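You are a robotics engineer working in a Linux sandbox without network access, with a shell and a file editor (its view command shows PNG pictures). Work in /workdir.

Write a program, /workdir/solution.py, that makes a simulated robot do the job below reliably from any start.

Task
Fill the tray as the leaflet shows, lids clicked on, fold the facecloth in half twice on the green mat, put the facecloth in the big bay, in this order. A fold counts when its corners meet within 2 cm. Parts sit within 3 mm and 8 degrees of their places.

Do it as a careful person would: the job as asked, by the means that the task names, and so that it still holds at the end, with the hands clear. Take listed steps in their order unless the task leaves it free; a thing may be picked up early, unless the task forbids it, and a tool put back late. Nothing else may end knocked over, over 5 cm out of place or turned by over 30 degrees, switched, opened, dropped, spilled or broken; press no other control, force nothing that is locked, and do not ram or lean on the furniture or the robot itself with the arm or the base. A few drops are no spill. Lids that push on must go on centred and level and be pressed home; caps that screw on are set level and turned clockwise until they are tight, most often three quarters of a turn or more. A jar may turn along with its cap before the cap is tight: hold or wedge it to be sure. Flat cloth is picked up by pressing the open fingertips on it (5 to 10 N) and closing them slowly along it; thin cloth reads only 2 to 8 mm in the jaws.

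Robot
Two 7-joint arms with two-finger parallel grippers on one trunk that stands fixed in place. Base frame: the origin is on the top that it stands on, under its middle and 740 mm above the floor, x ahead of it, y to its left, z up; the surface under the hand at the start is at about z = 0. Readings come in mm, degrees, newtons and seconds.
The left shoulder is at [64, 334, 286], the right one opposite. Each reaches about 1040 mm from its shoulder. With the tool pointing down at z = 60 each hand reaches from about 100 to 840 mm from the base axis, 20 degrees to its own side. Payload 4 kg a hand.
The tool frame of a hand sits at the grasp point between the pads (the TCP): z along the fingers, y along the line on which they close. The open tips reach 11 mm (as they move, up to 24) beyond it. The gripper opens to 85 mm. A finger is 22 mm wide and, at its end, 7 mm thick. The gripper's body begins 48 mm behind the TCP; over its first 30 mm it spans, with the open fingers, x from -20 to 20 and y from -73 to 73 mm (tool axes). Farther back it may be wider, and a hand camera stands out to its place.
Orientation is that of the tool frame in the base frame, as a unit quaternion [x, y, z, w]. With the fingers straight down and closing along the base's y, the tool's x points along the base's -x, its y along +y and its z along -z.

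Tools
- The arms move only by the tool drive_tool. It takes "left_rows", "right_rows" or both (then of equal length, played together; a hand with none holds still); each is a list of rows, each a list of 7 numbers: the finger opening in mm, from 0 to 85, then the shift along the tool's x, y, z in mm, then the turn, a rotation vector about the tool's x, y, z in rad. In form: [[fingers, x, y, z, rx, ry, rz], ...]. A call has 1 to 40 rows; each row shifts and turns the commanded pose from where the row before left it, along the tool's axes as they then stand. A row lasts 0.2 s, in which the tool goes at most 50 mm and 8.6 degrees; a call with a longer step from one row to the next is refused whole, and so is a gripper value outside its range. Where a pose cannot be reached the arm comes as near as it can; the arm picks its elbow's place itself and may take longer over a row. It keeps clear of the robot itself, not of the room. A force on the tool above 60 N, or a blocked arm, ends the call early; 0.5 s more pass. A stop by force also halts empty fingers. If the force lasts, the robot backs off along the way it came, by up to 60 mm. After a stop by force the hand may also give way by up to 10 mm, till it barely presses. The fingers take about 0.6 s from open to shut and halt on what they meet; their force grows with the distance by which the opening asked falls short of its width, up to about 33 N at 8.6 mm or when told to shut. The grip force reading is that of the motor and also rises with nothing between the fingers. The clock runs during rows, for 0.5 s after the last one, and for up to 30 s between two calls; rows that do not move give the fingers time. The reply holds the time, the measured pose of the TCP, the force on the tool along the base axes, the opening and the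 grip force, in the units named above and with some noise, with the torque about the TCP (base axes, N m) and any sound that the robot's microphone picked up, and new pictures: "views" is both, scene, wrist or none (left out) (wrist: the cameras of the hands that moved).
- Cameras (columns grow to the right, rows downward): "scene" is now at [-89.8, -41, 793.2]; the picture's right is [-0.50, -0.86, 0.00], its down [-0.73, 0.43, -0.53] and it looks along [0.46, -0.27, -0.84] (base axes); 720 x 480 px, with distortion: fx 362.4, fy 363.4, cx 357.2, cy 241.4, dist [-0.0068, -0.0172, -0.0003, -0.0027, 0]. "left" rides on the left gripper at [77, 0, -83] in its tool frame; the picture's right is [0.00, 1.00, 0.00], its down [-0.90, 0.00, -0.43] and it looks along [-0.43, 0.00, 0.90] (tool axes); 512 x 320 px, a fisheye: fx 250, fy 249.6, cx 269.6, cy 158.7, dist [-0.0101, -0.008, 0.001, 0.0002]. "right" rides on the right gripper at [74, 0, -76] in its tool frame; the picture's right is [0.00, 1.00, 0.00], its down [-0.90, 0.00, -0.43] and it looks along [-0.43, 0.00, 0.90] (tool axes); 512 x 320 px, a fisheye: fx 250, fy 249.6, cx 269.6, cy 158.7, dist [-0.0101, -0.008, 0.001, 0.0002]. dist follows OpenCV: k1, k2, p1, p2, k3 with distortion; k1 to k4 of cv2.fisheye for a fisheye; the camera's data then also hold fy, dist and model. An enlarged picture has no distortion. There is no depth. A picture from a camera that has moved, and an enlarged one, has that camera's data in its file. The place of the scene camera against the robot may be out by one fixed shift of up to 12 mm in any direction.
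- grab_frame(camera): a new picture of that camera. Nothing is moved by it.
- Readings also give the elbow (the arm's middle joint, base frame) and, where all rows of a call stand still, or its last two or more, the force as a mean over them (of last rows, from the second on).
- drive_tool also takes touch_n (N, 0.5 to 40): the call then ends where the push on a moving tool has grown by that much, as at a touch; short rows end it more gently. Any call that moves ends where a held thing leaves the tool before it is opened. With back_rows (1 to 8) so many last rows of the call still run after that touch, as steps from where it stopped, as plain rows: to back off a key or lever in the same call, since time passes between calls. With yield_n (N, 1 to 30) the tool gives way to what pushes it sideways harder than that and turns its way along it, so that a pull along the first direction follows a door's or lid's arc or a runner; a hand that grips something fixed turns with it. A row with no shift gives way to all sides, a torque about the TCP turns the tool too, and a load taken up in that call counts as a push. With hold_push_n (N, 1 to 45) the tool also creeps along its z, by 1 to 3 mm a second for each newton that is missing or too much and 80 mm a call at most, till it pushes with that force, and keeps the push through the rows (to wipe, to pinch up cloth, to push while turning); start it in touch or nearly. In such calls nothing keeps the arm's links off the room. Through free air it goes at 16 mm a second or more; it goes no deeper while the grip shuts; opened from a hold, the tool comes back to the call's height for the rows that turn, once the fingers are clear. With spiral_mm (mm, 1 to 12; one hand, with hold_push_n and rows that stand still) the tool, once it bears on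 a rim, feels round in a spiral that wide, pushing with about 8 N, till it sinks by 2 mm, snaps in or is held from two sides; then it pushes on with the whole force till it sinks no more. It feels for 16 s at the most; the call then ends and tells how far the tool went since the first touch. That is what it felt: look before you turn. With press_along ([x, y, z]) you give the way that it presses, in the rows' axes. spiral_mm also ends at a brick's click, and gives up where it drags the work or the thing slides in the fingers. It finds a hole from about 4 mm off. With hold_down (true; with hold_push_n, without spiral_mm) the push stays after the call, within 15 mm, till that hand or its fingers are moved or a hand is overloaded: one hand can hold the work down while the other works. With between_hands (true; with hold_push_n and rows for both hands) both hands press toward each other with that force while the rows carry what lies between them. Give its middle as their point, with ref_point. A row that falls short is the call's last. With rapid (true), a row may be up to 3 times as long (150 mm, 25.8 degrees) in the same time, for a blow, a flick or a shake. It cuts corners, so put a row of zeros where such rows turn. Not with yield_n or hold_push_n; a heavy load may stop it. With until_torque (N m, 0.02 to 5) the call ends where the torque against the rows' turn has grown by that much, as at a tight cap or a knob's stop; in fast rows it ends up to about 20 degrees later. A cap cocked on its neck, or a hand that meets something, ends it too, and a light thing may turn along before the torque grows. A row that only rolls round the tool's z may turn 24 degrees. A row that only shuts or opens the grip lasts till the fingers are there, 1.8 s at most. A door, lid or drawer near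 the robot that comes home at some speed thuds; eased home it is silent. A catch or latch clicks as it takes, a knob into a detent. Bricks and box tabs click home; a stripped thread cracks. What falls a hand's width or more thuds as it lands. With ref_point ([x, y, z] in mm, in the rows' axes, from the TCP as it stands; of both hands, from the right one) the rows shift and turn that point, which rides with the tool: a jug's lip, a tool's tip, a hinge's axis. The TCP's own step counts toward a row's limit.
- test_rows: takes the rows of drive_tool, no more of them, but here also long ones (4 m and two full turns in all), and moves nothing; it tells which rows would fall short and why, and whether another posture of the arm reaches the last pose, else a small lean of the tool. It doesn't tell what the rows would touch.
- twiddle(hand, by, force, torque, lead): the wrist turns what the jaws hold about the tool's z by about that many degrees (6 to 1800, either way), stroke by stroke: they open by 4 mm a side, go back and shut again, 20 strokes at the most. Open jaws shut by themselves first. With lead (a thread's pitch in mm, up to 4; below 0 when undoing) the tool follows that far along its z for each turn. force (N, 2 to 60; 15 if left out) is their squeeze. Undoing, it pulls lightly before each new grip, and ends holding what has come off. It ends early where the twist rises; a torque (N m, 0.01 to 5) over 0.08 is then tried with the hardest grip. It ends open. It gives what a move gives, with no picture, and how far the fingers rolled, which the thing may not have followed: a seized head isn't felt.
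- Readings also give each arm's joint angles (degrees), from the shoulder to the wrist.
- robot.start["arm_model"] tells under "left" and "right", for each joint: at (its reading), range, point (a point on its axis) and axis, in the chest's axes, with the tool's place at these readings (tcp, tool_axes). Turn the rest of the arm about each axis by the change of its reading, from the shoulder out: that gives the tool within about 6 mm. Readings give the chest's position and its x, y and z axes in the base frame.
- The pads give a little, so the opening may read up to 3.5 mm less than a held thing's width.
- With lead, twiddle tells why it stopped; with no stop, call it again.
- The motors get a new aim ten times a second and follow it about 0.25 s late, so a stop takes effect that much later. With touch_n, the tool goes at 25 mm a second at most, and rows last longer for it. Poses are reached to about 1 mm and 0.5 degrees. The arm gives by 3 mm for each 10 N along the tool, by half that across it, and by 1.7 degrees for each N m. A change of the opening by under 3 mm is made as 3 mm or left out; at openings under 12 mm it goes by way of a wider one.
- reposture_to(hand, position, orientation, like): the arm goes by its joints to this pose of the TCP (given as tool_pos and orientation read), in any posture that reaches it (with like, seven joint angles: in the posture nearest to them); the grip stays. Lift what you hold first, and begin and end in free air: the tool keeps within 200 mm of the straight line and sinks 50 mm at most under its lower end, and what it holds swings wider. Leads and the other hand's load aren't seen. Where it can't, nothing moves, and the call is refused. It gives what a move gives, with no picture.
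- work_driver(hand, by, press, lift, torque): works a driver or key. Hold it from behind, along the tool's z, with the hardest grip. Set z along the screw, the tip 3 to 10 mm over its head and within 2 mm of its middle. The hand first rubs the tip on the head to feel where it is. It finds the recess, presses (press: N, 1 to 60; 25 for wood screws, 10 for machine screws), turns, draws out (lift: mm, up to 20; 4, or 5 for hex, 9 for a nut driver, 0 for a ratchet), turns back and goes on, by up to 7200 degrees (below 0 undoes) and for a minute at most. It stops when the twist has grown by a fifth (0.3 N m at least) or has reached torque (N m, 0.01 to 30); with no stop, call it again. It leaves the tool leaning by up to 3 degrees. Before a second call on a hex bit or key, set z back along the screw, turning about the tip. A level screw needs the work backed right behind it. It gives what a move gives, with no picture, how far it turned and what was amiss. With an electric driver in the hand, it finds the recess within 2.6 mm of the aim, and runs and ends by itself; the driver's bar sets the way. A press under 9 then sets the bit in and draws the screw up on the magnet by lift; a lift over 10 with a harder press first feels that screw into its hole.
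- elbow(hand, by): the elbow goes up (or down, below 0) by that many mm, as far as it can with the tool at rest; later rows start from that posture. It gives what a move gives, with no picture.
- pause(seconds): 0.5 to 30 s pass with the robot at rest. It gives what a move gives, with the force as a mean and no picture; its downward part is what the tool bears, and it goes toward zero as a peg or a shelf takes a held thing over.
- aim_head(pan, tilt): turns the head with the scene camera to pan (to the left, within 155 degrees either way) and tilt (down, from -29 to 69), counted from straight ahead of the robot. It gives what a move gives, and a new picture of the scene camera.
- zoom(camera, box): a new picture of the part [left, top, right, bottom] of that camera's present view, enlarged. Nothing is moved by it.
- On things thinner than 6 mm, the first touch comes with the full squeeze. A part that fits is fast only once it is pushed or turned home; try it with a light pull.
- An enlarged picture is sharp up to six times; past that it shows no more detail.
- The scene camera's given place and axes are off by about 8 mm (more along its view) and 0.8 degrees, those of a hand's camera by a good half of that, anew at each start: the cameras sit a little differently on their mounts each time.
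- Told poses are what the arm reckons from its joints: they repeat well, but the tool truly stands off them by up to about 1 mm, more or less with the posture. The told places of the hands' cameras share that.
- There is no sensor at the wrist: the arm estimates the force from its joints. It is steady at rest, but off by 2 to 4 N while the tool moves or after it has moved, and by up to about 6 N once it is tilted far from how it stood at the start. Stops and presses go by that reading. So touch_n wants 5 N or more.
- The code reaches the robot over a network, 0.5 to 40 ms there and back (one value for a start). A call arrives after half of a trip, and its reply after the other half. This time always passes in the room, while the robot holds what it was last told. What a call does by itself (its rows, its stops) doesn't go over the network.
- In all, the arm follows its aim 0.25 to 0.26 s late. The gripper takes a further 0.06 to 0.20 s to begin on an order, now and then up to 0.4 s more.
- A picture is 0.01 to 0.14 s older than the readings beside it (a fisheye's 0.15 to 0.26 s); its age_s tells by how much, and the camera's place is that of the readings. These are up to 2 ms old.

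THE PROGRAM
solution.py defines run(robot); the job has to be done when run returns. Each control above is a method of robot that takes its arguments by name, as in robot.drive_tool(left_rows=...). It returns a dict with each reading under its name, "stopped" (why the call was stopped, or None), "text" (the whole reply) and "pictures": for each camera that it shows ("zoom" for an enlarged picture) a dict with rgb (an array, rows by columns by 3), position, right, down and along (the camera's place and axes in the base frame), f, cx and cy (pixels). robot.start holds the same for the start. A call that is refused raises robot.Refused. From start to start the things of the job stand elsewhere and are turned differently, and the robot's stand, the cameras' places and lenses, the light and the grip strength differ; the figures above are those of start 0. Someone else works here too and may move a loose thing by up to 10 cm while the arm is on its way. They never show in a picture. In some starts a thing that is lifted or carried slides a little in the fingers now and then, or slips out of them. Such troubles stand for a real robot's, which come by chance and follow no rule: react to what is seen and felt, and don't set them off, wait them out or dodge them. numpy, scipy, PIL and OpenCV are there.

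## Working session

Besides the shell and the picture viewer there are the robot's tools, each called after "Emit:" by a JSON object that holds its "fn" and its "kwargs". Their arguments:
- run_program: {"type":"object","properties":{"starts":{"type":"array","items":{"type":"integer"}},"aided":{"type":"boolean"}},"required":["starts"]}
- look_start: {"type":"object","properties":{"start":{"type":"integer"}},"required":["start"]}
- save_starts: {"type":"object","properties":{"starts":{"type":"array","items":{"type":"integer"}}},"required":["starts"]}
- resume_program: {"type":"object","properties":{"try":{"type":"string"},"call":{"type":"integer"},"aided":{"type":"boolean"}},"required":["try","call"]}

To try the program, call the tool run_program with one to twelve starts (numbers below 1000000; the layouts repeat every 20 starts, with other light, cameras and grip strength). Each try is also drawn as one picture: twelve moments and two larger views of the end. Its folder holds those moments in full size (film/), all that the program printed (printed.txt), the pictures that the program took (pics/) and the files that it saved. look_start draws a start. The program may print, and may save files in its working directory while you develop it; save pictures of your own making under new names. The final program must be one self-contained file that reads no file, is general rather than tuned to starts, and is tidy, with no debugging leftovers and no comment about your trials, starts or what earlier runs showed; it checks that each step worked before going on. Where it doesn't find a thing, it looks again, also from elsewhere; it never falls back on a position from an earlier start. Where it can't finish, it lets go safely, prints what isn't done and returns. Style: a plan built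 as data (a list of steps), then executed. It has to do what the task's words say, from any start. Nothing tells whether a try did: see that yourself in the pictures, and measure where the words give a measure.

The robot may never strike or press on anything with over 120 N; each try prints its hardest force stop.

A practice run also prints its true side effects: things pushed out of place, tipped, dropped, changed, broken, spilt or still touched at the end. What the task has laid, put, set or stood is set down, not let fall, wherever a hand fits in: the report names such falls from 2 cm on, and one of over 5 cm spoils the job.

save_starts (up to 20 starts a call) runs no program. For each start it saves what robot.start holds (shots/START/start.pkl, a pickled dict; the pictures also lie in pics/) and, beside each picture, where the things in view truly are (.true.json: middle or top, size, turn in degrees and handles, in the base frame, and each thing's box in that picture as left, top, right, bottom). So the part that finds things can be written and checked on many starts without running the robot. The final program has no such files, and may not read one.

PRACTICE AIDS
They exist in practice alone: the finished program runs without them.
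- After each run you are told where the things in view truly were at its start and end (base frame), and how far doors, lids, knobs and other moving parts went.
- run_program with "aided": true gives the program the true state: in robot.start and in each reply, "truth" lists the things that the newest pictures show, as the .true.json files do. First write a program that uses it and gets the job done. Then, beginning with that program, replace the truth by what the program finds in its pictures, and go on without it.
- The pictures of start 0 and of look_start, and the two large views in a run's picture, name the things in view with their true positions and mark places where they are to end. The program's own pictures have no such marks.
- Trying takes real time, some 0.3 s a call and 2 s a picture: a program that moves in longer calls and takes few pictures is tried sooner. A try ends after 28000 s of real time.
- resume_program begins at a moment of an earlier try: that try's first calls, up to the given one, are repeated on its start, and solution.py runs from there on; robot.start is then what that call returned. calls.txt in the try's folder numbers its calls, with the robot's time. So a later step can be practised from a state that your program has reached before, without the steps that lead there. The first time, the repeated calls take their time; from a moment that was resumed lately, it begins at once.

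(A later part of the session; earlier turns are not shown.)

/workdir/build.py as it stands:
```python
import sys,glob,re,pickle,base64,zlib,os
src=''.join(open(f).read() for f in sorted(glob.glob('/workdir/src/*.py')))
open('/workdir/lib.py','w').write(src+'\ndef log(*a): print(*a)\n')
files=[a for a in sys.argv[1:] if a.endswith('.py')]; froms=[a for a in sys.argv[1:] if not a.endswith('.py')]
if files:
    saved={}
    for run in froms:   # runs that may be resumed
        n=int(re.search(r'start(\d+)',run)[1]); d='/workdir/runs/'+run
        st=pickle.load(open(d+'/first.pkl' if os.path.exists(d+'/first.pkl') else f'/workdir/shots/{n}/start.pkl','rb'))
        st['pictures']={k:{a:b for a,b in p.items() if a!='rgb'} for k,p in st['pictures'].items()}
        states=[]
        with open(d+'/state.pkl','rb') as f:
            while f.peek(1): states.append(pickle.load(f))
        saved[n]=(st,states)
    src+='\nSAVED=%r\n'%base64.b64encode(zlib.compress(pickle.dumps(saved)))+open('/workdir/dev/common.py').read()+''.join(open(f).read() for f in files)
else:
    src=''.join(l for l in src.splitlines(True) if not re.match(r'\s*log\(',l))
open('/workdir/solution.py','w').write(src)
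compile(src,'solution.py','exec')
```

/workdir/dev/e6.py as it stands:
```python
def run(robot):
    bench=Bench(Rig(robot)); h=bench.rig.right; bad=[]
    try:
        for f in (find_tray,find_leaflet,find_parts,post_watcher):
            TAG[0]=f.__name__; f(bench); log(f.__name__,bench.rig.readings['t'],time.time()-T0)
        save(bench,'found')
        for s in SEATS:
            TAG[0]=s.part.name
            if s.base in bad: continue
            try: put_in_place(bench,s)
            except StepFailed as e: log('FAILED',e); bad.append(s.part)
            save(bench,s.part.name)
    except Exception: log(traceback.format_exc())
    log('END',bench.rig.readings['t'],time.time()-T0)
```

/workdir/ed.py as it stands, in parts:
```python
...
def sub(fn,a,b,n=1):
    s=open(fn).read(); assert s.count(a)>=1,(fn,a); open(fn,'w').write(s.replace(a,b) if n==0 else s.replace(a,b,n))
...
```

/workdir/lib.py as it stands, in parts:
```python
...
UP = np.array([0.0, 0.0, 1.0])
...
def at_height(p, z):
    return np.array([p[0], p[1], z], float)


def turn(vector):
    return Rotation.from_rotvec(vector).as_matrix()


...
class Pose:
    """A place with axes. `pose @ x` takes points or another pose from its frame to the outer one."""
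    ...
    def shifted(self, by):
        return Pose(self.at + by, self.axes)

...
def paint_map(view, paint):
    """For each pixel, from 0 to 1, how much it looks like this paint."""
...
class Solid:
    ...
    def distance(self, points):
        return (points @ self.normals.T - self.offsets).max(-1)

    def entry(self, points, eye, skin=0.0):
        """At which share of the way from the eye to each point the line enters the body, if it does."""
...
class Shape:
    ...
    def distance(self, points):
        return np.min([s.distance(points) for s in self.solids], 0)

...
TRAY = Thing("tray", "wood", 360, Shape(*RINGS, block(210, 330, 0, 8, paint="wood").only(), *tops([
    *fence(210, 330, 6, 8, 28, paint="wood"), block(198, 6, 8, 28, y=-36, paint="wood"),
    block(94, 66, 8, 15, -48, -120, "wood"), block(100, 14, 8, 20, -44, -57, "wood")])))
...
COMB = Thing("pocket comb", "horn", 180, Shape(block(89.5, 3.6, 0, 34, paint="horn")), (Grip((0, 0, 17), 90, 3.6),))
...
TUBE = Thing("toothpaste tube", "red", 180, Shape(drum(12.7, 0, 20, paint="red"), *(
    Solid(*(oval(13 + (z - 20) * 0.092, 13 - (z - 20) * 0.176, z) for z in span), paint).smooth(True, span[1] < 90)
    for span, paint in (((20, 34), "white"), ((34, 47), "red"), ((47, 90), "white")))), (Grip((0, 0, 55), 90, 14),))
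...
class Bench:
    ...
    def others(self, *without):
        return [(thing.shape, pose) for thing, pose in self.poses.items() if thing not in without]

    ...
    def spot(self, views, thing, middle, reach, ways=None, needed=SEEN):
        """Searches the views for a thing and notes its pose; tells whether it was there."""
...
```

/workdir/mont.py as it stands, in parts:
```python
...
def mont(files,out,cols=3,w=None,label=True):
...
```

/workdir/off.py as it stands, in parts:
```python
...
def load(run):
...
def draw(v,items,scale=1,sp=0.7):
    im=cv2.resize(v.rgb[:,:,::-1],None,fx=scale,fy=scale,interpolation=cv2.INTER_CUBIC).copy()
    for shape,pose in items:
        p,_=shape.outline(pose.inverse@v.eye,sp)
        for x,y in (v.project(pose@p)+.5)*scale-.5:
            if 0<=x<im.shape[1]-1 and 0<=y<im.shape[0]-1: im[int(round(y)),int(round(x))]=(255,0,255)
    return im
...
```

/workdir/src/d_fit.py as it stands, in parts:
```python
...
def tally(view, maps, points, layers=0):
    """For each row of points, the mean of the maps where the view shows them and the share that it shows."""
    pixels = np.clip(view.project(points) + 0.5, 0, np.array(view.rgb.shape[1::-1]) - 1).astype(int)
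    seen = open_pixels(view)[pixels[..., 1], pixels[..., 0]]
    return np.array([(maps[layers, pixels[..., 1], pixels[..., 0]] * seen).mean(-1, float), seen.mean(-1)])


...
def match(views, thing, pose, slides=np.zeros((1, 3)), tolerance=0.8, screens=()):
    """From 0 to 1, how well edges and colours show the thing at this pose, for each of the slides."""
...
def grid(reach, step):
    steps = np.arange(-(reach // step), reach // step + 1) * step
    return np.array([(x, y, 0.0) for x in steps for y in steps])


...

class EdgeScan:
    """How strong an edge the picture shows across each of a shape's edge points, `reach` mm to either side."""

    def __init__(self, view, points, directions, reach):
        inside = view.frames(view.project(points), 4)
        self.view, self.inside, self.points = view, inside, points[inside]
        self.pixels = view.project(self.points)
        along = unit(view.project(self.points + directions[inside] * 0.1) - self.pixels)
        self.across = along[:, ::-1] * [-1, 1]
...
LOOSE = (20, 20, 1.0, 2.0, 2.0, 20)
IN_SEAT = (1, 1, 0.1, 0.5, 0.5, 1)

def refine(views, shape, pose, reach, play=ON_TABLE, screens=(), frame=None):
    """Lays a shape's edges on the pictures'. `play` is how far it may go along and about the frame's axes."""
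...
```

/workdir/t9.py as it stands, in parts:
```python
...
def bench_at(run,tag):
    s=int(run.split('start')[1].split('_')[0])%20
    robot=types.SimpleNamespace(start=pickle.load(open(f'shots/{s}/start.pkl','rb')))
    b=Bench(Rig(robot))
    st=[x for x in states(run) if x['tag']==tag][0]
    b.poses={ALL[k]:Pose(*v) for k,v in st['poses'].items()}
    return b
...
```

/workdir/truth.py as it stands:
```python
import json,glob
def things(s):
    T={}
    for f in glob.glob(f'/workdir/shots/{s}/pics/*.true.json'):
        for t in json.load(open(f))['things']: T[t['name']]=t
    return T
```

```bash
cd /workdir && for d in runs/029_*; do echo $d; grep -hE "^(GAP|SMOOTHED|STOWED)|  gap " $d/log.txt | cut -c1-175; done
```

```text
runs/029_start100
runs/029_start101
  gap left hem -4 side 5 length 151 width 212 depth 147 over 4 [0. 0.] n178 T[[162,161,3],[150,166,20],[-140,180,9],[-132,178,3]] D[21 291 10 295] open 0.51 top 24.0 
  gap right hem -1 side -3 length 148 width 225 depth 147 over 1 [0. 9.5] n180 T[[162,161,3],[150,166,20],[-140,180,9],[-132,178,3]] D[21 291 10 295] open 0.51 top 24.0 
GAP 6 9.52 true [8 13 283 291 295 303] n180
  gap left hem -3 side -3 length 162 width 157 depth 159 over 3 [10. 7.] n195 T[[-139,174,26],[-148,179,12],[-137,181,8],[-130,179,3]] D[17 12 9 25] open 0.26 top 33.0 
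GAP 12 12.21 true [7 8 9 10 11 18] n195
  gap right hem -11 side -7 length 159 width 151 depth 159 over -0 [12. 0.] n205 T[[257,138,34],[245,139,21],[257,142,16],[259,138,11]] D[18 13 7 23] open 0.26 top 41.0 
STOWED 12.0 true [1 4 4 12 13 13] n205 [-78.8 82.5 -8.]
runs/029_start102
  gap left hem -0 side -7 length 150 width 215 depth 149 over 0 [10.5 0.] n108 T[[-120,180,4],[-124,167,15],[160,174,22],[175,171,8]] D[18 284 20 295] open 0.52 top 22.0 
  gap right hem -2 side 4 length 148 width 215 depth 146 over 2 [0. 10.] n110 T[[-120,180,4],[-124,167,15],[160,174,22],[175,171,8]] D[18 284 20 295] open 0.52 top 22.0 
GAP 6 10.5 true [14 14 281 284 295 298] n110
  gap left hem -6 side 0 length 152 width 151 depth 146 over 6 [12. 5.5] n125 T[[-118,179,3],[-123,167,14],[-116,184,10],[-113,178,20]] D[17 19 12 18] open 0.27 top 43.0 
GAP 12 13.2 true [5 6 7 13 15 18] n125
  gap right hem 3 side -16 length 154 width 151 depth 146 over 8 [18.5 -2.] n135 T[[271,149,11],[267,139,21],[276,154,17],[284,150,26]] D[15 18 12 20] open 0.26 top 49.0 
STOWED 18.61 true [7 9 11 13 17 20] n135 [-57. 91.1 -8.]
runs/029_start104
  gap left hem -2 side 3 length 151 width 218 depth 149 over 2 [2.5 0.] n150 T[[-125,178,7],[-131,176,15],[156,184,11],[169,173,4]] D[10 287 18 294] open 0.52 top 20.0 
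  gap right hem -6 side -2 length 154 width 216 depth 148 over 6 [-3. 9.] n152 T[[-125,178,7],[-131,176,15],[156,184,11],[169,173,4]] D[10 287 18 294] open 0.52 top 20.0 
GAP 6 10.65 true [7 17 281 287 294 301] n152
  gap left hem 7 side -6 length 154 width 160 depth 161 over -7 [8. 6.5] n167 T[[-124,179,5],[-131,176,11],[-130,178,17],[-123,171,23]] D[10 6 12 19] open 0.27 top 48.0 
GAP 12 10.31 true [2 6 7 8 9 10] n167
  gap right hem 4 side -7 length 154 width 155 depth 161 over -7 [10.5 5.] n177 T[[263,136,13],[263,134,19],[260,134,24],[271,130,31]] D[6 5 13 21] open 0.26 top 52.0 
STOWED 11.63 true [2 2 4 9 10 11] n177 [-70.8 81.6 -8.]
runs/029_start105
  gap left hem 3 side 4 length 152 width 208 depth 155 over -3 [1.5 0.] n108 T[[-115,184,5],[-115,182,11],[174,178,16],[179,174,4]] D[6 289 14 294] open 0.51 top 21.0 
  gap right hem -2 side -3 length 151 width 219 depth 149 over 2 [0. 0.] n110 T[[-115,184,5],[-115,182,11],[174,178,16],[179,174,4]] D[6 289 14 294] open 0.51 top 21.0 
GAP 6 2.51 true [1 7 289 289 294 294] n110
  gap left hem -6 side -2 length 152 width 149 depth 145 over 6 [0. 1.5] n125 T[[-115,184,3],[-115,183,9],[-123,187,14],[-120,182,20]] D[6 10 8 18] open 0.26 top 39.0 
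GAP 12 6.53 true [1 5 5 6 8 9] n125
  gap right hem 6 side -10 length 151 width 151 depth 145 over 6 [6. -3.] n135 T[[274,143,11],[274,141,17],[271,146,22],[274,138,29]] D[6 7 11 19] open 0.25 top 48.0 
STOWED 6.71 true [1 4 4 5 5 8] n135 [-56.4 85.2 -8.]
runs/029_start106
runs/029_start107
  gap left hem -2 side 0 length 150 width 220 depth 148 over 2 [0. 0.] n109 T[[-139,181,5],[-147,178,10],[144,181,18],[156,177,7]] D[9 291 16 295] open 0.53 top 24.0 
  gap right hem 1 side 1 length 151 width 214 depth 152 over -1 [0. 9.5] n111 T[[-139,181,5],[-147,178,10],[144,181,18],[156,177,7]] D[9 291 16 295] open 0.53 top 24.0 
GAP 6 9.57 true [8 12 284 291 295 303] n111
  gap left hem -6 side -5 length 165 width 155 depth 159 over 6 [14.5 0.] n126 T[[-138,181,3],[-145,179,7],[-160,178,11],[-146,178,20]] D[8 15 16 19] open 0.27 top 41.0 
GAP 12 14.5 true [2 7 9 13 15 22] n126
  gap right hem -15 side 9 length 164 width 155 depth 159 over 5 [13. 0.] n136 T[[257,120,11],[253,116,15],[238,114,17],[251,118,26]] D[7 16 17 16] open 0.26 top 50.0 
STOWED 13.0 true [3 6 7 14 16 21] n136 [-78. 66.3 -8.]
runs/029_start110
  gap left hem 0 side 4 length 153 width 210 depth 153 over -0 [0. 0.] n140 T[[158,178,3],[-131,162,6],[-140,170,15],[155,181,13]] D[290 15 295 11] open 0.5 top 21.0 
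  gap right hem -3 side -7 length 142 width 214 depth 139 over 3 [0. 6.5] n142 T[[158,178,3],[-131,162,6],[-140,170,15],[155,181,13]] D[290 15 295 11] open 0.5 top 21.0 
GAP 6 7.04 true [5 12 286 290 295 298] n142
  gap left hem -11 side -6 length 163 width 155 depth 153 over 11 [9.5 5.] n157 T[[-141,169,21],[-131,163,3],[-139,172,8],[-151,175,9]] D[21 13 13 17] open 0.28 top 33.0 
GAP 12 11.72 true [3 11 12 12 13 24] n157
  gap right hem -8 side 3 length 163 width 155 depth 153 over 10 [16.5 0.] n167 T[[269,130,28],[263,117,11],[261,125,16],[250,129,17]] D[23 10 12 22] open 0.27 top 41.0 
STOWED 16.5 true [9 9 12 15 18 19] n167 [-65.7 71.7 -8.]
runs/029_start112
  gap left hem 2 side -4 length 150 width 217 depth 152 over -2 [0. 0.] n202 T[[-148,179,4],[-153,181,9],[136,178,19],[150,181,3]] D[7 289 21 298] open 0.5 top 24.0 
  gap right hem 0 side -2 length 149 width 215 depth 150 over -0 [3. 11.5] n204 T[[-148,179,4],[-153,181,9],[136,178,19],[150,181,3]] D[7 289 21 298] open 0.5 top 24.0 
GAP 6 11.88 true [5 14 284 289 298 303] n204
  gap left hem 2 side -1 length 155 width 160 depth 157 over -2 [14.5 0.] n219 T[[-145,179,3],[-151,182,8],[-150,178,15],[-135,183,25]] D[9 8 19 24] open 0.27 top 38.0 
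GAP 12 14.5 true [4 5 7 11 16 16] n219
  gap right hem -1 side -7 length 157 width 156 depth 157 over -0 [20. 0.] n229 T[[262,141,11],[262,143,17],[264,138,24],[280,143,32]] D[6 9 19 28] open 0.25 top 45.0 
STOWED 20.0 true [1 4 5 17 18 18] n229 [-69.8 81.8 -8.]
runs/029_start115
  gap left hem 3 side -5 length 151 width 215 depth 154 over -3 [8.5 0.] n108 T[[-124,179,3],[169,184,4],[168,178,15],[-123,168,15]] D[294 13 292 17] open 0.52 top 18.0 
  gap right hem 6 side 1 length 150 width 208 depth 156 over -6 [8.5 0.] n110 T[[-124,179,3],[169,184,4],[168,178,15],[-123,168,15]] D[294 13 292 17] open 0.52 top 18.0 
GAP 6 8.5 true [6 11 292 293 293 294] n110
  gap left hem -6 side 1 length 151 width 160 depth 145 over 6 [18.5 6.5] n125 T[[-123,179,3],[-107,173,30],[-124,168,21],[-121,168,11]] D[32 20 11 13] open 0.27 top 44.0 
GAP 12 19.61 true [4 11 11 15 17 18] n125
  gap right hem 18 side 35 length 170 width 103 depth 145 over 25 [17. 0.] n135 T[[279,143,11],[299,142,37],[283,137,26],[284,136,18]] D[33 20 8 11] open 0.24 top 50.0 
STOWED 25.14 true [1 7 8 16 17 20] n135 [-24.8 40.1 -8.]
runs/029_start117
  gap left hem -1 side 1 length 151 width 212 depth 151 over 1 [0. 0.] n108 T[[-128,177,4],[-133,179,11],[158,177,20],[169,170,9]] D[9 291 17 298] open 0.51 top 21.0 
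  gap right hem -6 side -4 length 152 width 220 depth 146 over 6 [0. 10.5] n110 T[[-128,177,4],[-133,179,11],[158,177,20],[169,170,9]] D[9 291 17 298] open 0.51 top 21.0 
GAP 6 12.21 true [5 13 286 291 298 303] n110
  gap left hem 3 side -5 length 153 width 157 depth 156 over -3 [12. 3.5] n125 T[[-126,177,3],[-131,179,9],[-127,184,14],[-118,177,20]] D[8 8 13 19] open 0.27 top 48.0 
GAP 12 12.5 true [5 6 7 8 11 13] n125
  gap right hem 4 side -5 length 154 width 151 depth 156 over -2 [11.5 2.5] n135 T[[266,135,11],[265,136,17],[265,139,22],[276,135,28]] D[6 6 13 20] open 0.26 top 52.0 
STOWED 11.77 true [1 3 4 10 11 11] n135 [-65.8 80.2 -8.]
runs/029_start119
```

```bash
cd /workdir && cat ed.py off.py t9.py t8.py mock.py m1.py; ls runs | tail -20; ls dev
```

```text
import re
def sub(fn,a,b,n=1):
    s=open(fn).read(); assert s.count(a)>=1,(fn,a); open(fn,'w').write(s.replace(a,b) if n==0 else s.replace(a,b,n))
def subdef(fn,name,new):
    s=open(fn).read(); m=re.search(r'^(def|class) '+name+r'\b.*?(?=\n\n\n|\Z)',s,re.S|re.M); assert m,name
    open(fn,'w').write(s[:m.start()]+new.strip('\n')+('\n' if m.end()==len(s) else '')+s[m.end():])
import pickle,glob,json,sys,types,time
from lib import *
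import lib
from mont import mont
np.set_printoptions(precision=2,suppress=True,linewidth=200)
def load(run):
    run=run if run.startswith('/') or run.startswith('runs') else 'runs/'+run
    files=sorted(glob.glob(run+'/pics/*_zoom.png'),key=lambda f:int(f.split('/')[-1].split('_')[0])); recs=[]
    with open(run+'/views.pkl','rb') as f:
        while True:
            try: recs.append(pickle.load(f))
            except EOFError: break
    files=files[-len(recs):] if len(files)>len(recs) else files
    TT={}; out=[]; mounts={'left':np.zeros(6),'right':np.zeros(6)}
    for r,fn in zip(recs,files):
        if r['side']=='scene': continue
        v=View.__new__(View); v.__dict__.update(r); v.file=fn
        v.rgb=cv2.imread(fn)[:,:,::-1].copy(); v.tool=Pose(*r['tool']); mounts[r['side']][:]=r['mount']; v.mount=mounts[r['side']]
        v.memo={}; o=r.get('other'); v.other_hand=[(gripper_shape(round(o[2])),Pose(*o[:2])),(wrist_shape(o[3]),Pose(*o[:2]))] if o else []
        if 'table_tint' not in r: v.table_tint=TT.setdefault(r['side'],usual_tint(cv2.imread(run+f'/pics/000_{r["side"]}.png')[:,:,::-1]))
        out.append(v)
    return out
def tpose(v,name,z=None):
    for t in v.truth:
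        if t['name']==name:
            c=t.get('centre',t.get('top')); return standing(c[0],c[1],t.get('foot_top_z',[0])[0],t['yaw'])
def draw(v,items,scale=1,sp=0.7):
    im=cv2.resize(v.rgb[:,:,::-1],None,fx=scale,fy=scale,interpolation=cv2.INTER_CUBIC).copy()
    for shape,pose in items:
        p,_=shape.outline(pose.inverse@v.eye,sp)
        for x,y in (v.project(pose@p)+.5)*scale-.5:
            if 0<=x<im.shape[1]-1 and 0<=y<im.shape[0]-1: im[int(round(y)),int(round(x))]=(255,0,255)
    return im
def uv(u,v,z=0): return np.array([(u+v)*.70711,(v-u)*.70711,z])
def touv(p): p=np.asarray(p,float); return np.stack([(p[...,0]-p[...,1])*.70711,(p[...,0]+p[...,1])*.70711,p[...,2]],-1)
import os
try: os.remove('/workdir/v/m.png')
except OSError: pass
from off import *
from truth import things
import pickle
def states(run):
    out=[]
    with open(f'runs/{run}/state.pkl','rb') as f:
        while True:
            try: out.append(pickle.load(f))
            except EOFError: return out
ALL={t.name:t for t in vars(lib).values() if isinstance(t,Thing)}
def bench_at(run,tag):
    s=int(run.split('start')[1].split('_')[0])%20
    robot=types.SimpleNamespace(start=pickle.load(open(f'shots/{s}/start.pkl','rb')))
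    b=Bench(Rig(robot))
    st=[x for x in states(run) if x['tag']==tag][0]
    b.poses={ALL[k]:Pose(*v) for k,v in st['poses'].items()}
    return b
if __name__=='__main__':
    b=bench_at('012_start6','soap bar'); h=b.rig.right
    for k,p in b.poses.items(): print(k.name,p.at,p.yaw,p.tilt)
    seat=SEATS[2]; g=LID.grips[0]
    for pitch in (0,-8,8,-16,16):
        for fl in (0,1):
            gr=g.pose(pitch,fl)
            print(pitch,fl,plan_putting(b,h,seat,g,gr.inverse)[0],plan_putting(b,h,Stopover(LID),g,gr.inverse)[0],plan_taking(b,h,LID,g,gr)[0], [(k.name,round(gap_between(gripper_shape(69),b.poses[LID]@gr,k.shape,p),1)) for k,p in b.poses.items() if gap_between(gripper_shape(69),b.poses[LID]@gr,k.shape,p)<10])
from off import *
from truth import things
class R:
    start=pickle.load(open('shots/2/start.pkl','rb'))
for s in map(int,sys.argv[1:]):
    b=Bench(Rig(R)); T=things(s); out=f'{s}:'; t0=time.time()
    for th in (TRAY,LEAFLET,HOLDER,*[x.part for x in SEATS]):
        t=T.get(th.name) or (th is TRAY and things(2)['tray'])
        if t: b.poses[th]=standing(*t['centre'][:2],t['foot_top_z'][0],t['yaw'])
    for seat in SEATS:
        if seat.part in b.poses:
            c=plan_grasp(b,b.rig.right,seat)[0]; out+=' %.0f'%c
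            if c>50: out+='/%.0f(%s)'%(plan_grasp(b,b.rig.right,Stopover(seat.part))[0],seat.part.name)
        else: out+=' ?'
        b.poses[seat.part]=b.poses[seat.base]@seat.place
    print(out,'  %.0fs'%(time.time()-t0),flush=True)
"""kinematic mock robot for smoke tests; S = the built solution"""
import pickle,numpy as np,os,cv2,importlib.util
from scipy.spatial.transform import Rotation
os.makedirs('/tmp/mock_start2',exist_ok=True); os.chdir('/tmp/mock_start2')
for f in os.listdir('.'): os.remove(f)
spec=importlib.util.spec_from_file_location('S','/workdir/solution.py'); S=importlib.util.module_from_spec(spec); import sys; sys.modules['S']=S; spec.loader.exec_module(S)
class Robot:
    class Refused(Exception): pass
    def __init__(s,paint=None):
        s.start=pickle.load(open('/workdir/shots/2/start.pkl','rb')); s.r={k:v for k,v in s.start.items() if k.startswith(('left_','right_'))}; s.r.update(t=0,stopped=None); s.paint=paint; s.thick=3
    def pose(s,h): return S.Pose(s.r[h+'_tool_pos'],Rotation.from_quat(s.r[h+'_orientation']).as_matrix())
    def drive_tool(s,**a):
        for h in('left','right'):
            p=s.pose(h)
            for row in a.get(h+'_rows',[]):
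                assert S.norm(row[1:4])<=50 and np.degrees(S.norm(row[4:]))<=8.6 and 0<=row[0]<=85,row
                p=p@S.Pose(row[1:4],S.turn(row[4:])); s.r[h+'_width']=max(row[0],s.thick)
            s.r[h+'_tool_pos']=p.at; s.r[h+'_orientation']=Rotation.from_matrix(p.axes).as_quat()
        s.r['t']+=.2*len(a.get('left_rows') or a['right_rows'])+.5
        return dict(s.r)
    def pause(s,seconds): return dict(s.r)
    def zoom(s,camera,box):
        c=s.pose(camera)@getattr(s.rig,camera).camera; im=np.full((512,512,3),(50,85,70),np.uint8); f=200.
        for poly in s.paint():
            L=c.inverse@poly; cv2.fillPoly(im,[np.int32(L[:,:2]/L[:,2:]*f+256)],(210,110,115))
        return dict(s.r,pictures={'zoom':dict(rgb=im,f=f,cx=256,cy=256,position=c.at,right=c.axes[:,0],down=c.axes[:,1],along=c.axes[:,2])})
def bench_at(run,tag,paint):
    r=Robot(paint); b=S.Bench(S.Rig(r)); r.rig=b.rig; ALL={t.name:t for t in vars(S).values() if isinstance(t,S.Thing)}
    with open(f'/workdir/runs/{run}/state.pkl','rb') as f:
        while (st:=pickle.load(f))['tag']!=tag: pass
    b.poses.update({ALL[k]:S.Pose(*v) for k,v in st['poses'].items()}); return b
from mock import *
import time
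M=S.standing(173,-251,0,-45); stage=[0]
def paint():
    n=S.NCALL[0]
    import traceback; st=[f.name for f in traceback.extract_stack()]
    r=S.rectangle(-100,50,0,140,3) if n<40 else S.rectangle(-130,170,10,160,3)
    if 'corner_gap' in st and 'second_fold' in st: r=S.rectangle(-130,20,10,160,3)
    if 'corner_gap' in st and 'stow_cloth' in st: r=S.rectangle(255,405,-15,135,3)
    return [M@r]
b=bench_at('015_start18','park_right',paint); b.poses[S.MAT]=M
def sm1(b): S.smooth_strip(b,b.open_corners)
def sm2(b): S.smooth_square(b,b.open_corners)
for f in (S.first_fold,sm1,S.second_fold,sm2,S.stow_cloth): S.TAG[0]=f.__name__; f(b); print(f.__name__,S.NCALL,b.rig.readings['t'],time.time()-S.T0)
b.rig.right.fingers=0; b.rig.right.stay(1); S.put_cloth_down(b)
028_start17
028_start18
028_start2
028_start3
028_start4
028_start5
028_start7
028_start9
029_start100
029_start101
029_start102
029_start104
029_start105
029_start106
029_start107
029_start110
029_start112
029_start115
029_start117
029_start119
common.py
e1.py
e10.py
e11.py
e12.py
e13.py
e14.py
e2.py
e3.py
e4.py
e5.py
e6.py
e7.py
e8.py
e9.py
```

```bash
cd /workdir && grep -n -B3 -A6 SLIPPED runs/013_start10/log.txt runs/013_start88/log.txt runs/012_start6/log.txt | cut -c1-420; python3 -c "
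from truth import things
T=things(2)
for k,v in T.items(): print(k,v)
"
```

```text
runs/013_start10/log.txt-57-  STOP 115 stopped in row 16 (right hand): the held thing left the tool; the commanded pose is now the measured one
runs/013_start10/log.txt-58-  # 115 stopped in row 16 (right hand) : the held thing left the tool; the commanded pose is now the measured one
runs/013_start10/log.txt-59-  looks 116 117
runs/013_start10/log.txt:60:  SLIPPED [333.9 -497.8 94.1] {'name': 'pocket comb', 'centre': [405.0, -490.0, 10.0], 'size': [90.0, 4.0, 34.0], 'yaw': -39.0, 'tilt': 90, 'foot_top_z': [8.0, 12.0]}
runs/013_start10/log.txt-61-spot pocket comb 0.47 0.17 0.24 0.21 0.21 TRUE[0.7 -1. 15.] yaw -1 tilt 90/0
runs/013_start10/log.txt-62-pocket comb 122 223.4
runs/013_start10/log.txt-63-  plan 20.68 False
runs/013_start10/log.txt-64-  measure pocket comb 0.22 d[-6.6 -5.8 0.] r[-0. 0. 0.4] TRUE[-5.9 -6.8 15.] yaw -0 tilt 90/0
runs/013_start10/log.txt-65-spot pocket comb 0.29 0.21 0.15 0.17 0.17 TRUE[179. -137.6 15.] yaw 80 tilt 90/0
runs/013_start10/log.txt-66-spot pocket comb 0.41 0.33 0.28 0.23 0.26 TRUE[-8.1 -13.6 15.] yaw -1 tilt 90/0
--
runs/013_start88/log.txt-126-  STOP 272 stopped in row 5 (right hand): the held thing left the tool; the commanded pose is now the measured one
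runs/013_start88/log.txt-127-  # 272 stopped in row 5 (right hand) : the held thing left the tool; the commanded pose is now the measured one
runs/013_start88/log.txt-128-  looks 273 274
runs/013_start88/log.txt:129:  SLIPPED [365.6 -637.7 115.9] {'name': 'toothpaste tube', 'centre': [337.0, -605.0, 42.0], 'size': [39.0, 27.0, 90.0], 'yaw': -51.0, 'tilt': 67, 'foot_top_z': [7.0, 78.0]}
runs/013_start88/log.txt-130-spot toothpaste tube 0.36 0.33 TRUE[1.4 0.2 11.] yaw 34 tilt 67/0
runs/013_start88/log.txt-131-spot toothpaste tube 0.36 0.37 0.02 0.02 0.01 TRUE[3. -0.3 11.] yaw -49 tilt 67/0
runs/013_start88/log.txt-132-FAILED the toothpaste tube was not found again
runs/013_start88/log.txt-133-balm stick 287 409.9
runs/013_start88/log.txt-134-  plan 0.43 False
runs/013_start88/log.txt-135-  measure balm stick 0.64 d[-0.7 -0.4 -0.] r[0. -0. 1.1] TRUE[-0.1 0.5 0.] yaw 0 tilt 0/0
--
runs/013_start88/log.txt-164-  # 351 heard : thud
runs/013_start88/log.txt-165-  # 351 stopped in row 13 (right hand) : the held thing left the tool; the commanded pose is now the measured one
runs/013_start88/log.txt-166-  looks 352 353
runs/013_start88/log.txt:167:  SLIPPED [478.5 -659.5 176.3] {'name': 'balm cap', 'centre': [490.0, -754.0, 9.0], 'size': [18.0, 18.0, 22.0], 'yaw': -135.0, 'tilt': 90, 'foot_top_z': [-2.0, 20.0]}
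runs/013_start88/log.txt-168-  # 354 heard : thud, thud
runs/013_start88/log.txt-169-spot balm cap 0.09 TRUE[73.3 138.1 749.7] yaw 0 tilt 90/0
runs/013_start88/log.txt-170-spot balm cap 0.31 0.28 0.22 0.06 0.05 TRUE[-10.4 536.7 749.7] yaw 0 tilt 90/0
runs/013_start88/log.txt-171-FAILED the balm cap was not found again
runs/013_start88/log.txt-172-END 523.4 1052.72
--
runs/012_start6/log.txt-147-  measure toothbrush 0.66 d[0.1 -0.3 0.2] r[-0.1 -0. -0.] TRUE[1.1 -0.5 0.1] yaw 1 tilt 0/1
runs/012_start6/log.txt-148-  STOP 302 stopped in row 11 (right hand): the held thing left the tool; the commanded pose is now the measured one
runs/012_start6/log.txt-149-  # 302 stopped in row 11 (right hand) : the held thing left the tool; the commanded pose is now the measured one
runs/012_start6/log.txt:150:  SLIPPED [428.6 -507.4 170.7] {'name': 'toothbrush', 'centre': [432.0, -492.0, 68.0], 'size': [23.0, 23.0, 119.0], 'yaw': -122.0, 'tilt': 0, 'foot_top_z': [8.0, 127.0]}
runs/012_start6/log.txt-151-spot toothbrush 0.17 0.22 0.11 0.20 0.16 TRUE[175.8 19.9 -8.5] yaw -122 tilt 0/0
runs/012_start6/log.txt-152-spot toothbrush []
runs/012_start6/log.txt-153-FAILED the toothbrush was not found again
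runs/012_start6/log.txt-154-toothbrush cap 317 642.8
runs/012_start6/log.txt-155-  plan 0.06 False
runs/012_start6/log.txt-156-  measure toothbrush cap 0.62 d[0.9 -0.1 -0.] r[0. 0. -6.8] TRUE[1.2 -0.5 -0.2] yaw -0 tilt 0/0
soap case {'name': 'soap case', 'centre': [435.0, -702.0, 10.0], 'size': [85.0, 57.0, 19.0], 'yaw': -146.0, 'tilt': 0, 'foot_top_z': [0.0, 19.0], 'box': [-2, 49, 31, 105]}
soap bar {'name': 'soap bar', 'centre': [595.0, -874.0, 12.0], 'size': [67.0, 39.0, 23.0], 'yaw': -51.0, 'tilt': 0, 'foot_top_z': [0.0, 23.0], 'box': [-6, 129, 6, 153]}
pocket comb {'name': 'pocket comb', 'centre': [631.0, -599.0, 25.0], 'size': [90.0, 4.0, 34.0], 'yaw': 48.0, 'tilt': 0, 'foot_top_z': [8.0, 42.0], 'box': [29, 139, 58, 169]}
toothbrush {'name': 'toothbrush', 'centre': [572.0, -666.0, 68.0], 'size': [23.0, 23.0, 119.0], 'yaw': -42.0, 'tilt': 0, 'foot_top_z': [8.0, 127.0], 'box': [-4, 129, 26, 151]}
toothpaste tube {'name': 'toothpaste tube', 'centre': [609.0, -502.0, 45.0], 'size': [39.0, 27.0, 90.0], 'yaw': -21.0, 'tilt': 0, 'foot_top_z': [0.0, 90.0], 'box': [45, 134, 76, 166]}
balm stick {'name': 'balm stick', 'centre': [707.0, -724.0, 26.0], 'size': [17.0, 17.0, 52.0], 'yaw': 53.0, 'tilt': 0, 'foot_top_z': [0.0, 52.0], 'box': [22, 171, 37, 187]}
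soap case lid {'name': 'soap case lid', 'centre': [552.0, -564.0, 11.0], 'size': [85.0, 57.0, 22.0], 'yaw': -145.0, 'tilt': 0, 'foot_top_z': [0.0, 22.0], 'box': [30, 91, 67, 143]}
toothbrush cap {'name': 'toothbrush cap', 'centre': [698.0, -651.0, 32.0], 'size': [24.0, 24.0, 64.0], 'yaw': 70.0, 'tilt': 0, 'foot_top_z': [0.0, 64.0], 'box': [29, 168, 51, 192]}
balm cap {'name': 'balm cap', 'centre': [490.0, -610.0, 11.0], 'size': [18.0, 18.0, 22.0], 'yaw': 170.0, 'tilt': 0, 'foot_top_z': [0.0, 22.0], 'box': [26, 89, 38, 101]}
facecloth {'name': 'facecloth', 'centre': [112.0, -214.0, 21.0], 'corners': [[-18.0, -282.0, 5.0], [215.0, -265.0, 8.0], [170.0, -147.0, 3.0], [59.0, -146.0, 27.0]], 'top_z': 52.0, 'own_corners': [[109.0, -142.0, 18.0], [152.0, -211.0, 2.0], [170.0, -147.0, 3.0], [-18.0, -282.0, 5.0]], 'lies_open': 0.24, 'box': [137, -115, 225, -69]}
green mat {'name': 'green mat', 'top': [173.0, -251.0, 0.0], 'size': [380.0, 360.0], 'yaw': -45.0}
big bay {'name': 'big bay', 'top': [444.0, -440.0, 8.0], 'size': [198.0, 192.0], 'yaw': -45.0}
tray {'name': 'tray', 'centre': [400.0, -484.0, 17.0], 'size': [210.0, 330.0, 34.0], 'yaw': -45.0, 'tilt': 0, 'foot_top_z': [0.0, 34.0], 'box': [-5, -89, 178, 143]}
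wash set leaflet {'name': 'wash set leaflet', 'centre': [668.0, -296.0, 133.0], 'size': [420.0, 193.0, 265.0], 'yaw': -46.0, 'tilt': 0, 'foot_top_z': [0.0, 265.0], 'box': [77, 40, 264, 290]}
brush holder {'name': 'brush holder', 'centre': [613.0, -619.0, 15.0], 'size': [44.0, 170.0, 30.0], 'yaw': -42.0, 'tilt': 0, 'foot_top_z': [0.0, 30.0], 'box': [19, 109, 68, 171]}
```

```bash
cd /workdir && cat mont.py truth.py; cat > /tmp/a.py <<'E'
from off import *
for run in ('013_start10','013_start88'):
    V=load(run)
    print(run,[(v.n,v.side[0],v.tag[:6]) for v in V if v.tag in('pocket comb','toothpaste tube','balm cap')])
E
PYTHONPATH=. python3 /tmp/a.py
```

```text
import sys,cv2,numpy as np
def mont(files,out,cols=3,w=None,label=True):
    ims=[cv2.imread(f) if isinstance(f,str) else f for f in files]
    if w: ims=[cv2.resize(i,(w,int(i.shape[0]*w/i.shape[1])),interpolation=cv2.INTER_AREA) for i in ims]
    H=max(i.shape[0] for i in ims);W=max(i.shape[1] for i in ims)
    cols=min(cols,len(ims))
    rows=(len(ims)+cols-1)//cols
    M=np.zeros((rows*H,cols*W,3),np.uint8)
    for k,i in enumerate(ims):
        i=i.copy()
        if label and isinstance(files[k],str): cv2.putText(i,files[k].split('/')[-1][:-4],(3,14),0,0.5,(0,255,255),1)
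        M[k//cols*H:k//cols*H+i.shape[0],k%cols*W:k%cols*W+i.shape[1]]=i
    cv2.imwrite(out,M)
if __name__=='__main__':
    import os
    if os.path.exists('/workdir/v/m.png'): os.remove('/workdir/v/m.png')
    mont(sys.argv[3:],'/workdir/v/m.png',int(sys.argv[1]),int(sys.argv[2]))
import json,glob
def things(s):
    T={}
    for f in glob.glob(f'/workdir/shots/{s}/pics/*.true.json'):
        for t in json.load(open(f))['things']: T[t['name']]=t
    return TTraceback (most recent call last):
  File "/tmp/a.py", line 1, in <module>
    from off import *
  File "/workdir/off.py", line 2, in <module>
    from lib import *
  File "/workdir/lib.py", line 7, in <module>
    import cv2
ModuleNotFoundError: No module named 'cv2'
```

```bash
cd /workdir && cat > a.py <<'E'
from off import *
ims=[]
V={v.n:v for v in load('013_start10')}
print([(v.n,v.side[0]) for v in V.values() if v.tag=='pocket comb'])
W={v.n:v for v in load('013_start88')}
print([(v.n,v.side[0]) for v in W.values() if v.tag in('pocket comb','toothpaste tube')])
a=[v for v in V.values() if v.tag=='pocket comb']
b=[v for v in W.values() if v.tag=='pocket comb']
mont([a[1].file,V[116].file,V[117].file,b[-2].file,W[273].file,W[274].file],'v/m.png',3,500)
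E
python3 a.py
```

```text
[(104, 'r'), (105, 'r'), (107, 'r'), (108, 'r'), (116, 'r'), (117, 'l'), (120, 'r'), (122, 'r'), (124, 'r'), (125, 'r'), (127, 'r'), (129, 'r'), (131, 'r'), (133, 'r'), (135, 'r'), (137, 'r')]
[(118, 'r'), (119, 'r'), (121, 'r'), (122, 'r'), (130, 'l'), (131, 'r'), (132, 'r'), (133, 'l'), (140, 'l'), (141, 'r'), (142, 'r'), (143, 'l'), (152, 'l'), (153, 'r'), (154, 'r'), (155, 'l'), (157, 'l'), (158, 'r'), (159, 'r'), (160, 'l'), (166, 'r'), (167, 'r'), (169, 'r'), (170, 'r'), (175, 'l'), (176, 'r'), (177, 'r'), (178, 'l'), (186, 'l'), (187, 'r'), (240, 'r'), (241, 'r'), (243, 'r'), (244, 'r'), (250, 'l'), (251, 'r'), (252, 'r'), (253, 'l'), (261, 'l'), (262, 'r'), (264, 'r'), (265, 'r'), (267, 'r'), (268, 'r'), (273, 'r'), (274, 'l'), (277, 'r'), (279, 'r'), (281, 'r'), (283, 'r'), (285, 'r'), (287, 'r')]
```

View /workdir/v/m.png

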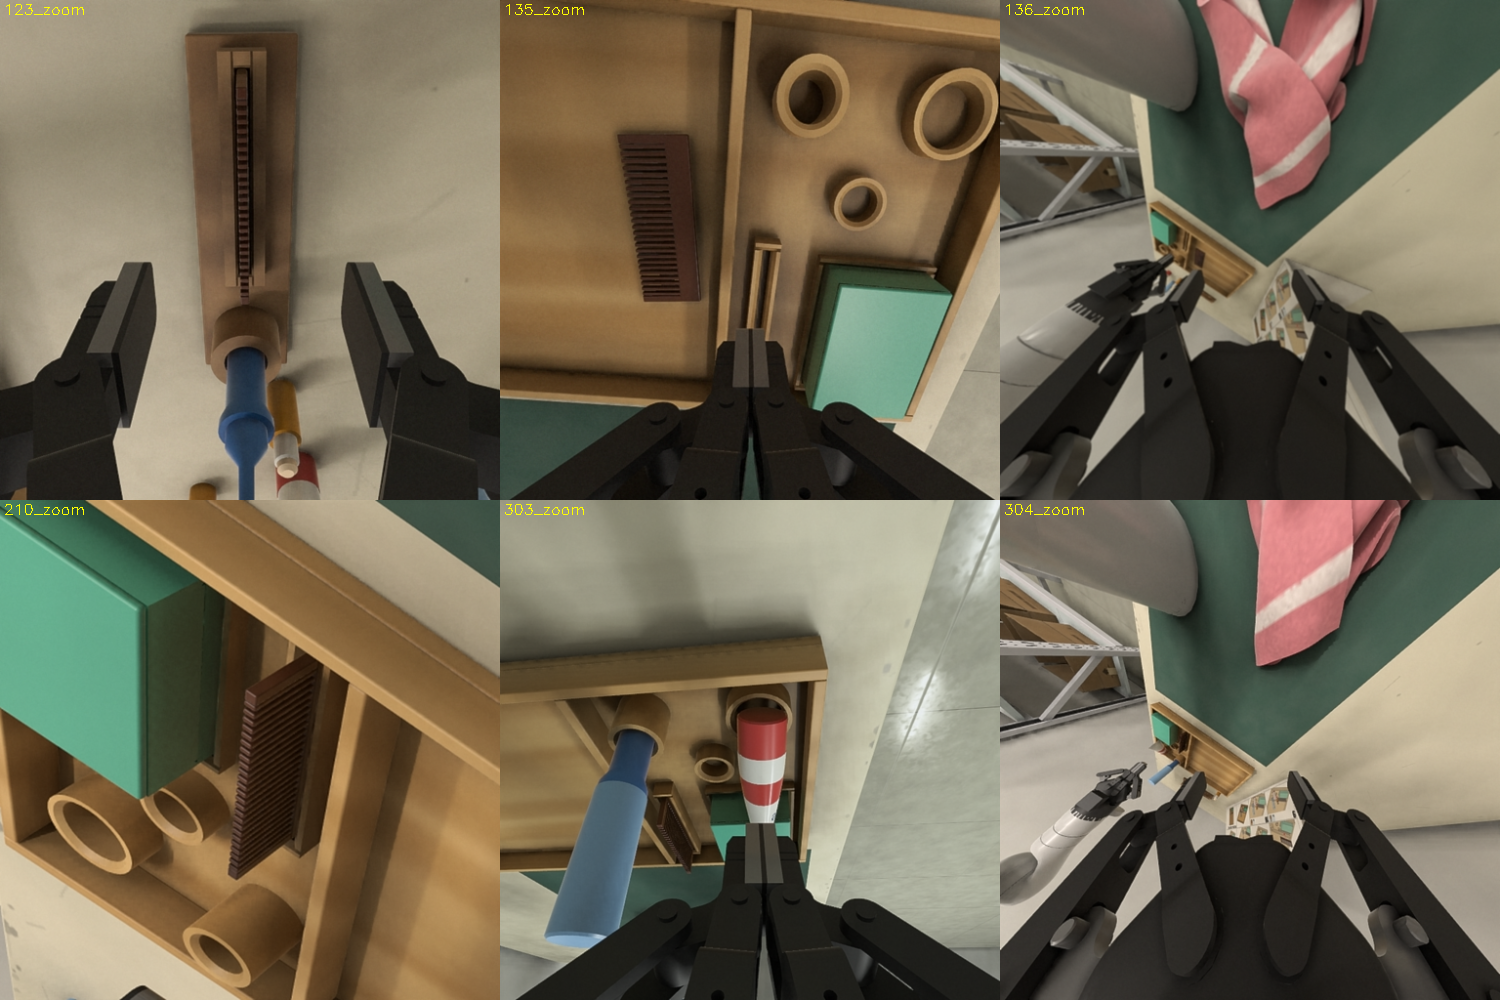

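```bash
cd /workdir && cp -r src src_bak_029 && cat > a.py <<'E'
from ed import *
sub('src/d_fit.py','''class EdgeScan:''','''def paint_spots(views, thing, middle, reach, known):
    """Points above the table where all views show most of the thing's paint, apart from the known things."""
    ground = grid(reach, 4)
    points = at_height(middle, 0) + ground + np.arange(2, 70, 4)[:, None, None] * UP
    colour, seen = sum(tally(view, paint_map(view, thing.paint)[None], points[..., None, :]) for view in views)
    votes = (colour / (seen + 0.5)) ** 3
    for shape, pose in known:
        votes[votes > 0.05] *= shape.distance(pose.inverse @ points[votes > 0.05]) > 3
    side = round(np.sqrt(len(ground)))
    votes = ndimage.gaussian_filter(votes.reshape(-1, side, side), np.array([0.5, 1, 1]) * thing.shape.radius / 14,
                                    mode="constant")
    peaks = np.flatnonzero((votes == ndimage.maximum_filter(votes, 13)) & (votes > 0.15 * votes.max()))
    return points.reshape(-1, 3)[peaks[np.argsort(-votes.ravel()[peaks])]]


def climb(views, thing, pose, tolerances, screens=()):
    """Turns and shifts a pose in all ways, in ever finer steps, while the pictures agree better; returns score and pose."""
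    cube = np.array(list(itertools.product((0, -0.5, 0.5, -1, 1), repeat=3)))
    for tolerance in tolerances:
        for _ in range(6):
            middle = pose @ thing.shape.middle
            steps = np.diag([1.2 * tolerance / max(np.delete(thing.shape.size, k)) * 2 for k in range(3)]).clip(0, 0.5)
            turned = [pose.axes @ turn(step) for step in (np.zeros(3), *steps, *-steps)]
            poses = [Pose(middle - axes @ thing.shape.middle, axes) for axes in turned]
            scores = np.array([match(views, thing, way, cube * tolerance, tolerance, screens) for way in poses])
            which, slide = np.unravel_index(scores.argmax(), scores.shape)
            pose = poses[which].shifted(cube[slide] * tolerance)
            if which == 0:
                break
    return scores.max(), pose


def search_tumbled(views, thing, spot):
    """Likely poses, turned any way, of a thing whose paint shows about this spot."""
    painted = np.mean([solid.corners.mean(0) for solid in thing.shape.solids if solid.paint == thing.paint], 0)
    step = thing.shape.radius / 8
    slides = np.array(list(itertools.product(range(-2, 3), repeat=3))) * step
    found = []
    for axes in Rotation.random(400 if thing.period == 180 else 200, 0).as_matrix():
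        pose = Pose(spot - axes @ painted, axes)
        scores = match(views, thing, pose, slides, step)
        found.append((scores.max(), pose.shifted(slides[scores.argmax()])))
    return [climb(views, thing, pose, (step, step / 2)) for _, pose in sorted(found, key=lambda entry: -entry[0])[:5]]


class EdgeScan:''')
sub('src/d_fit.py','''IN_SEAT = ''','''FREE = (20,) * 6
IN_SEAT = ''')
E
python3 a.py; python3 build.py dev/e6.py; cat > t20.py <<'E'
from t9 import *
def true_of(v,name):
    for t in v.truth or []:
        if t['name']==name: return t
def test(run,tag,ns,thing):
    b=bench_at(run,tag); V={v.n:v for v in load(run)}; views=[V[n] for n in ns]
    t=[true_of(v,thing.name) for v in views if true_of(v,thing.name)][0]; print(t)
    t0=time.time(); spots=paint_spots(views,thing,np.array(t['centre'])+[40,-30,0],170,b.others(thing,TRAY)); print(spots[:4],time.time()-t0)
    res=[]
    for s in spots[:2]:
        r=search_tumbled(views,thing,s); print(time.time()-t0,[(round(a,2),(p@thing.shape.middle).round(),round(p.tilt)) for a,p in r]); res+=r
    sc,p=max(res,key=lambda e:e[0])
    sc,p=climb(views,thing,p,(2,1.2),b.others(thing)); print(time.time()-t0,sc,p@thing.shape.middle,p.tilt)
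    p=refine(views,thing.shape,p,2,FREE,b.others(thing)); print(time.time()-t0,match(views,thing,p,tolerance=1,screens=b.others(thing)),p@thing.shape.middle,p.tilt)
    return [draw(v,[(thing.shape,p)],2)[200:800,200:800] for v in views[:3]]
ims=test('013_start10','soap case lid',(116,120,122),COMB)+test('013_start88','toothbrush cap',(273,277,279),TUBE)
mont(ims,'v/m.png',3,450)
E
python3 t20.py
```

```text
{'name': 'pocket comb', 'centre': [405.0, -490.0, 10.0], 'size': [90.0, 4.0, 34.0], 'yaw': -39.0, 'tilt': 90, 'foot_top_z': [8.0, 12.0]}
[[ 405. -492.   14.]] 0.16632771492004395
4.94464373588562 [(np.float64(0.55), array([ 404., -493.,    8.]), 103), (np.float64(0.56), array([ 404., -492.,    7.]), 84), (np.float64(0.56), array([ 405., -492.,    8.]), 91), (np.float64(0.56), array([ 404., -493.,    7.]), 78), (np.float64(0.56), array([ 406., -489.,   -4.]), 43)]
7.167923212051392 0.6647505577400395 [ 404.3  -491.9     5.11] 90.88925359019366
7.2649688720703125 [0.54] [ 404.47 -491.96    8.67] 90.63069944953756
{'name': 'toothpaste tube', 'centre': [337.0, -605.0, 42.0], 'size': [39.0, 27.0, 90.0], 'yaw': -51.0, 'tilt': 67, 'foot_top_z': [7.0, 78.0]}
[[ 361. -631.   38.]] 0.13869142532348633
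5.980262756347656 [(np.float64(0.72), array([ 339., -607.,   48.]), 66), (np.float64(0.7), array([ 337., -607.,   50.]), 56), (np.float64(0.72), array([ 339., -607.,   48.]), 68), (np.float64(0.73), array([ 337., -608.,   46.]), 69), (np.float64(0.73), array([ 338., -607.,   44.]), 74)]
7.032496929168701 0.7498876009567824 [ 337.74 -606.93   46.32] 69.25375903912929
7.131276607513428 [0.67] [ 338.77 -606.04   45.54] 69.44361073748667
```

```bash
cd /workdir && grep -n "def paint_spots\|def climb\|def search_tumbled\|^FREE" src/d_fit.py && ls v/m.png
```

```text
122:def paint_spots(views, thing, middle, reach, known):
137:def climb(views, thing, pose, tolerances, screens=()):
154:def search_tumbled(views, thing, spot):
240:FREE = (20,) * 6
v/m.png
```

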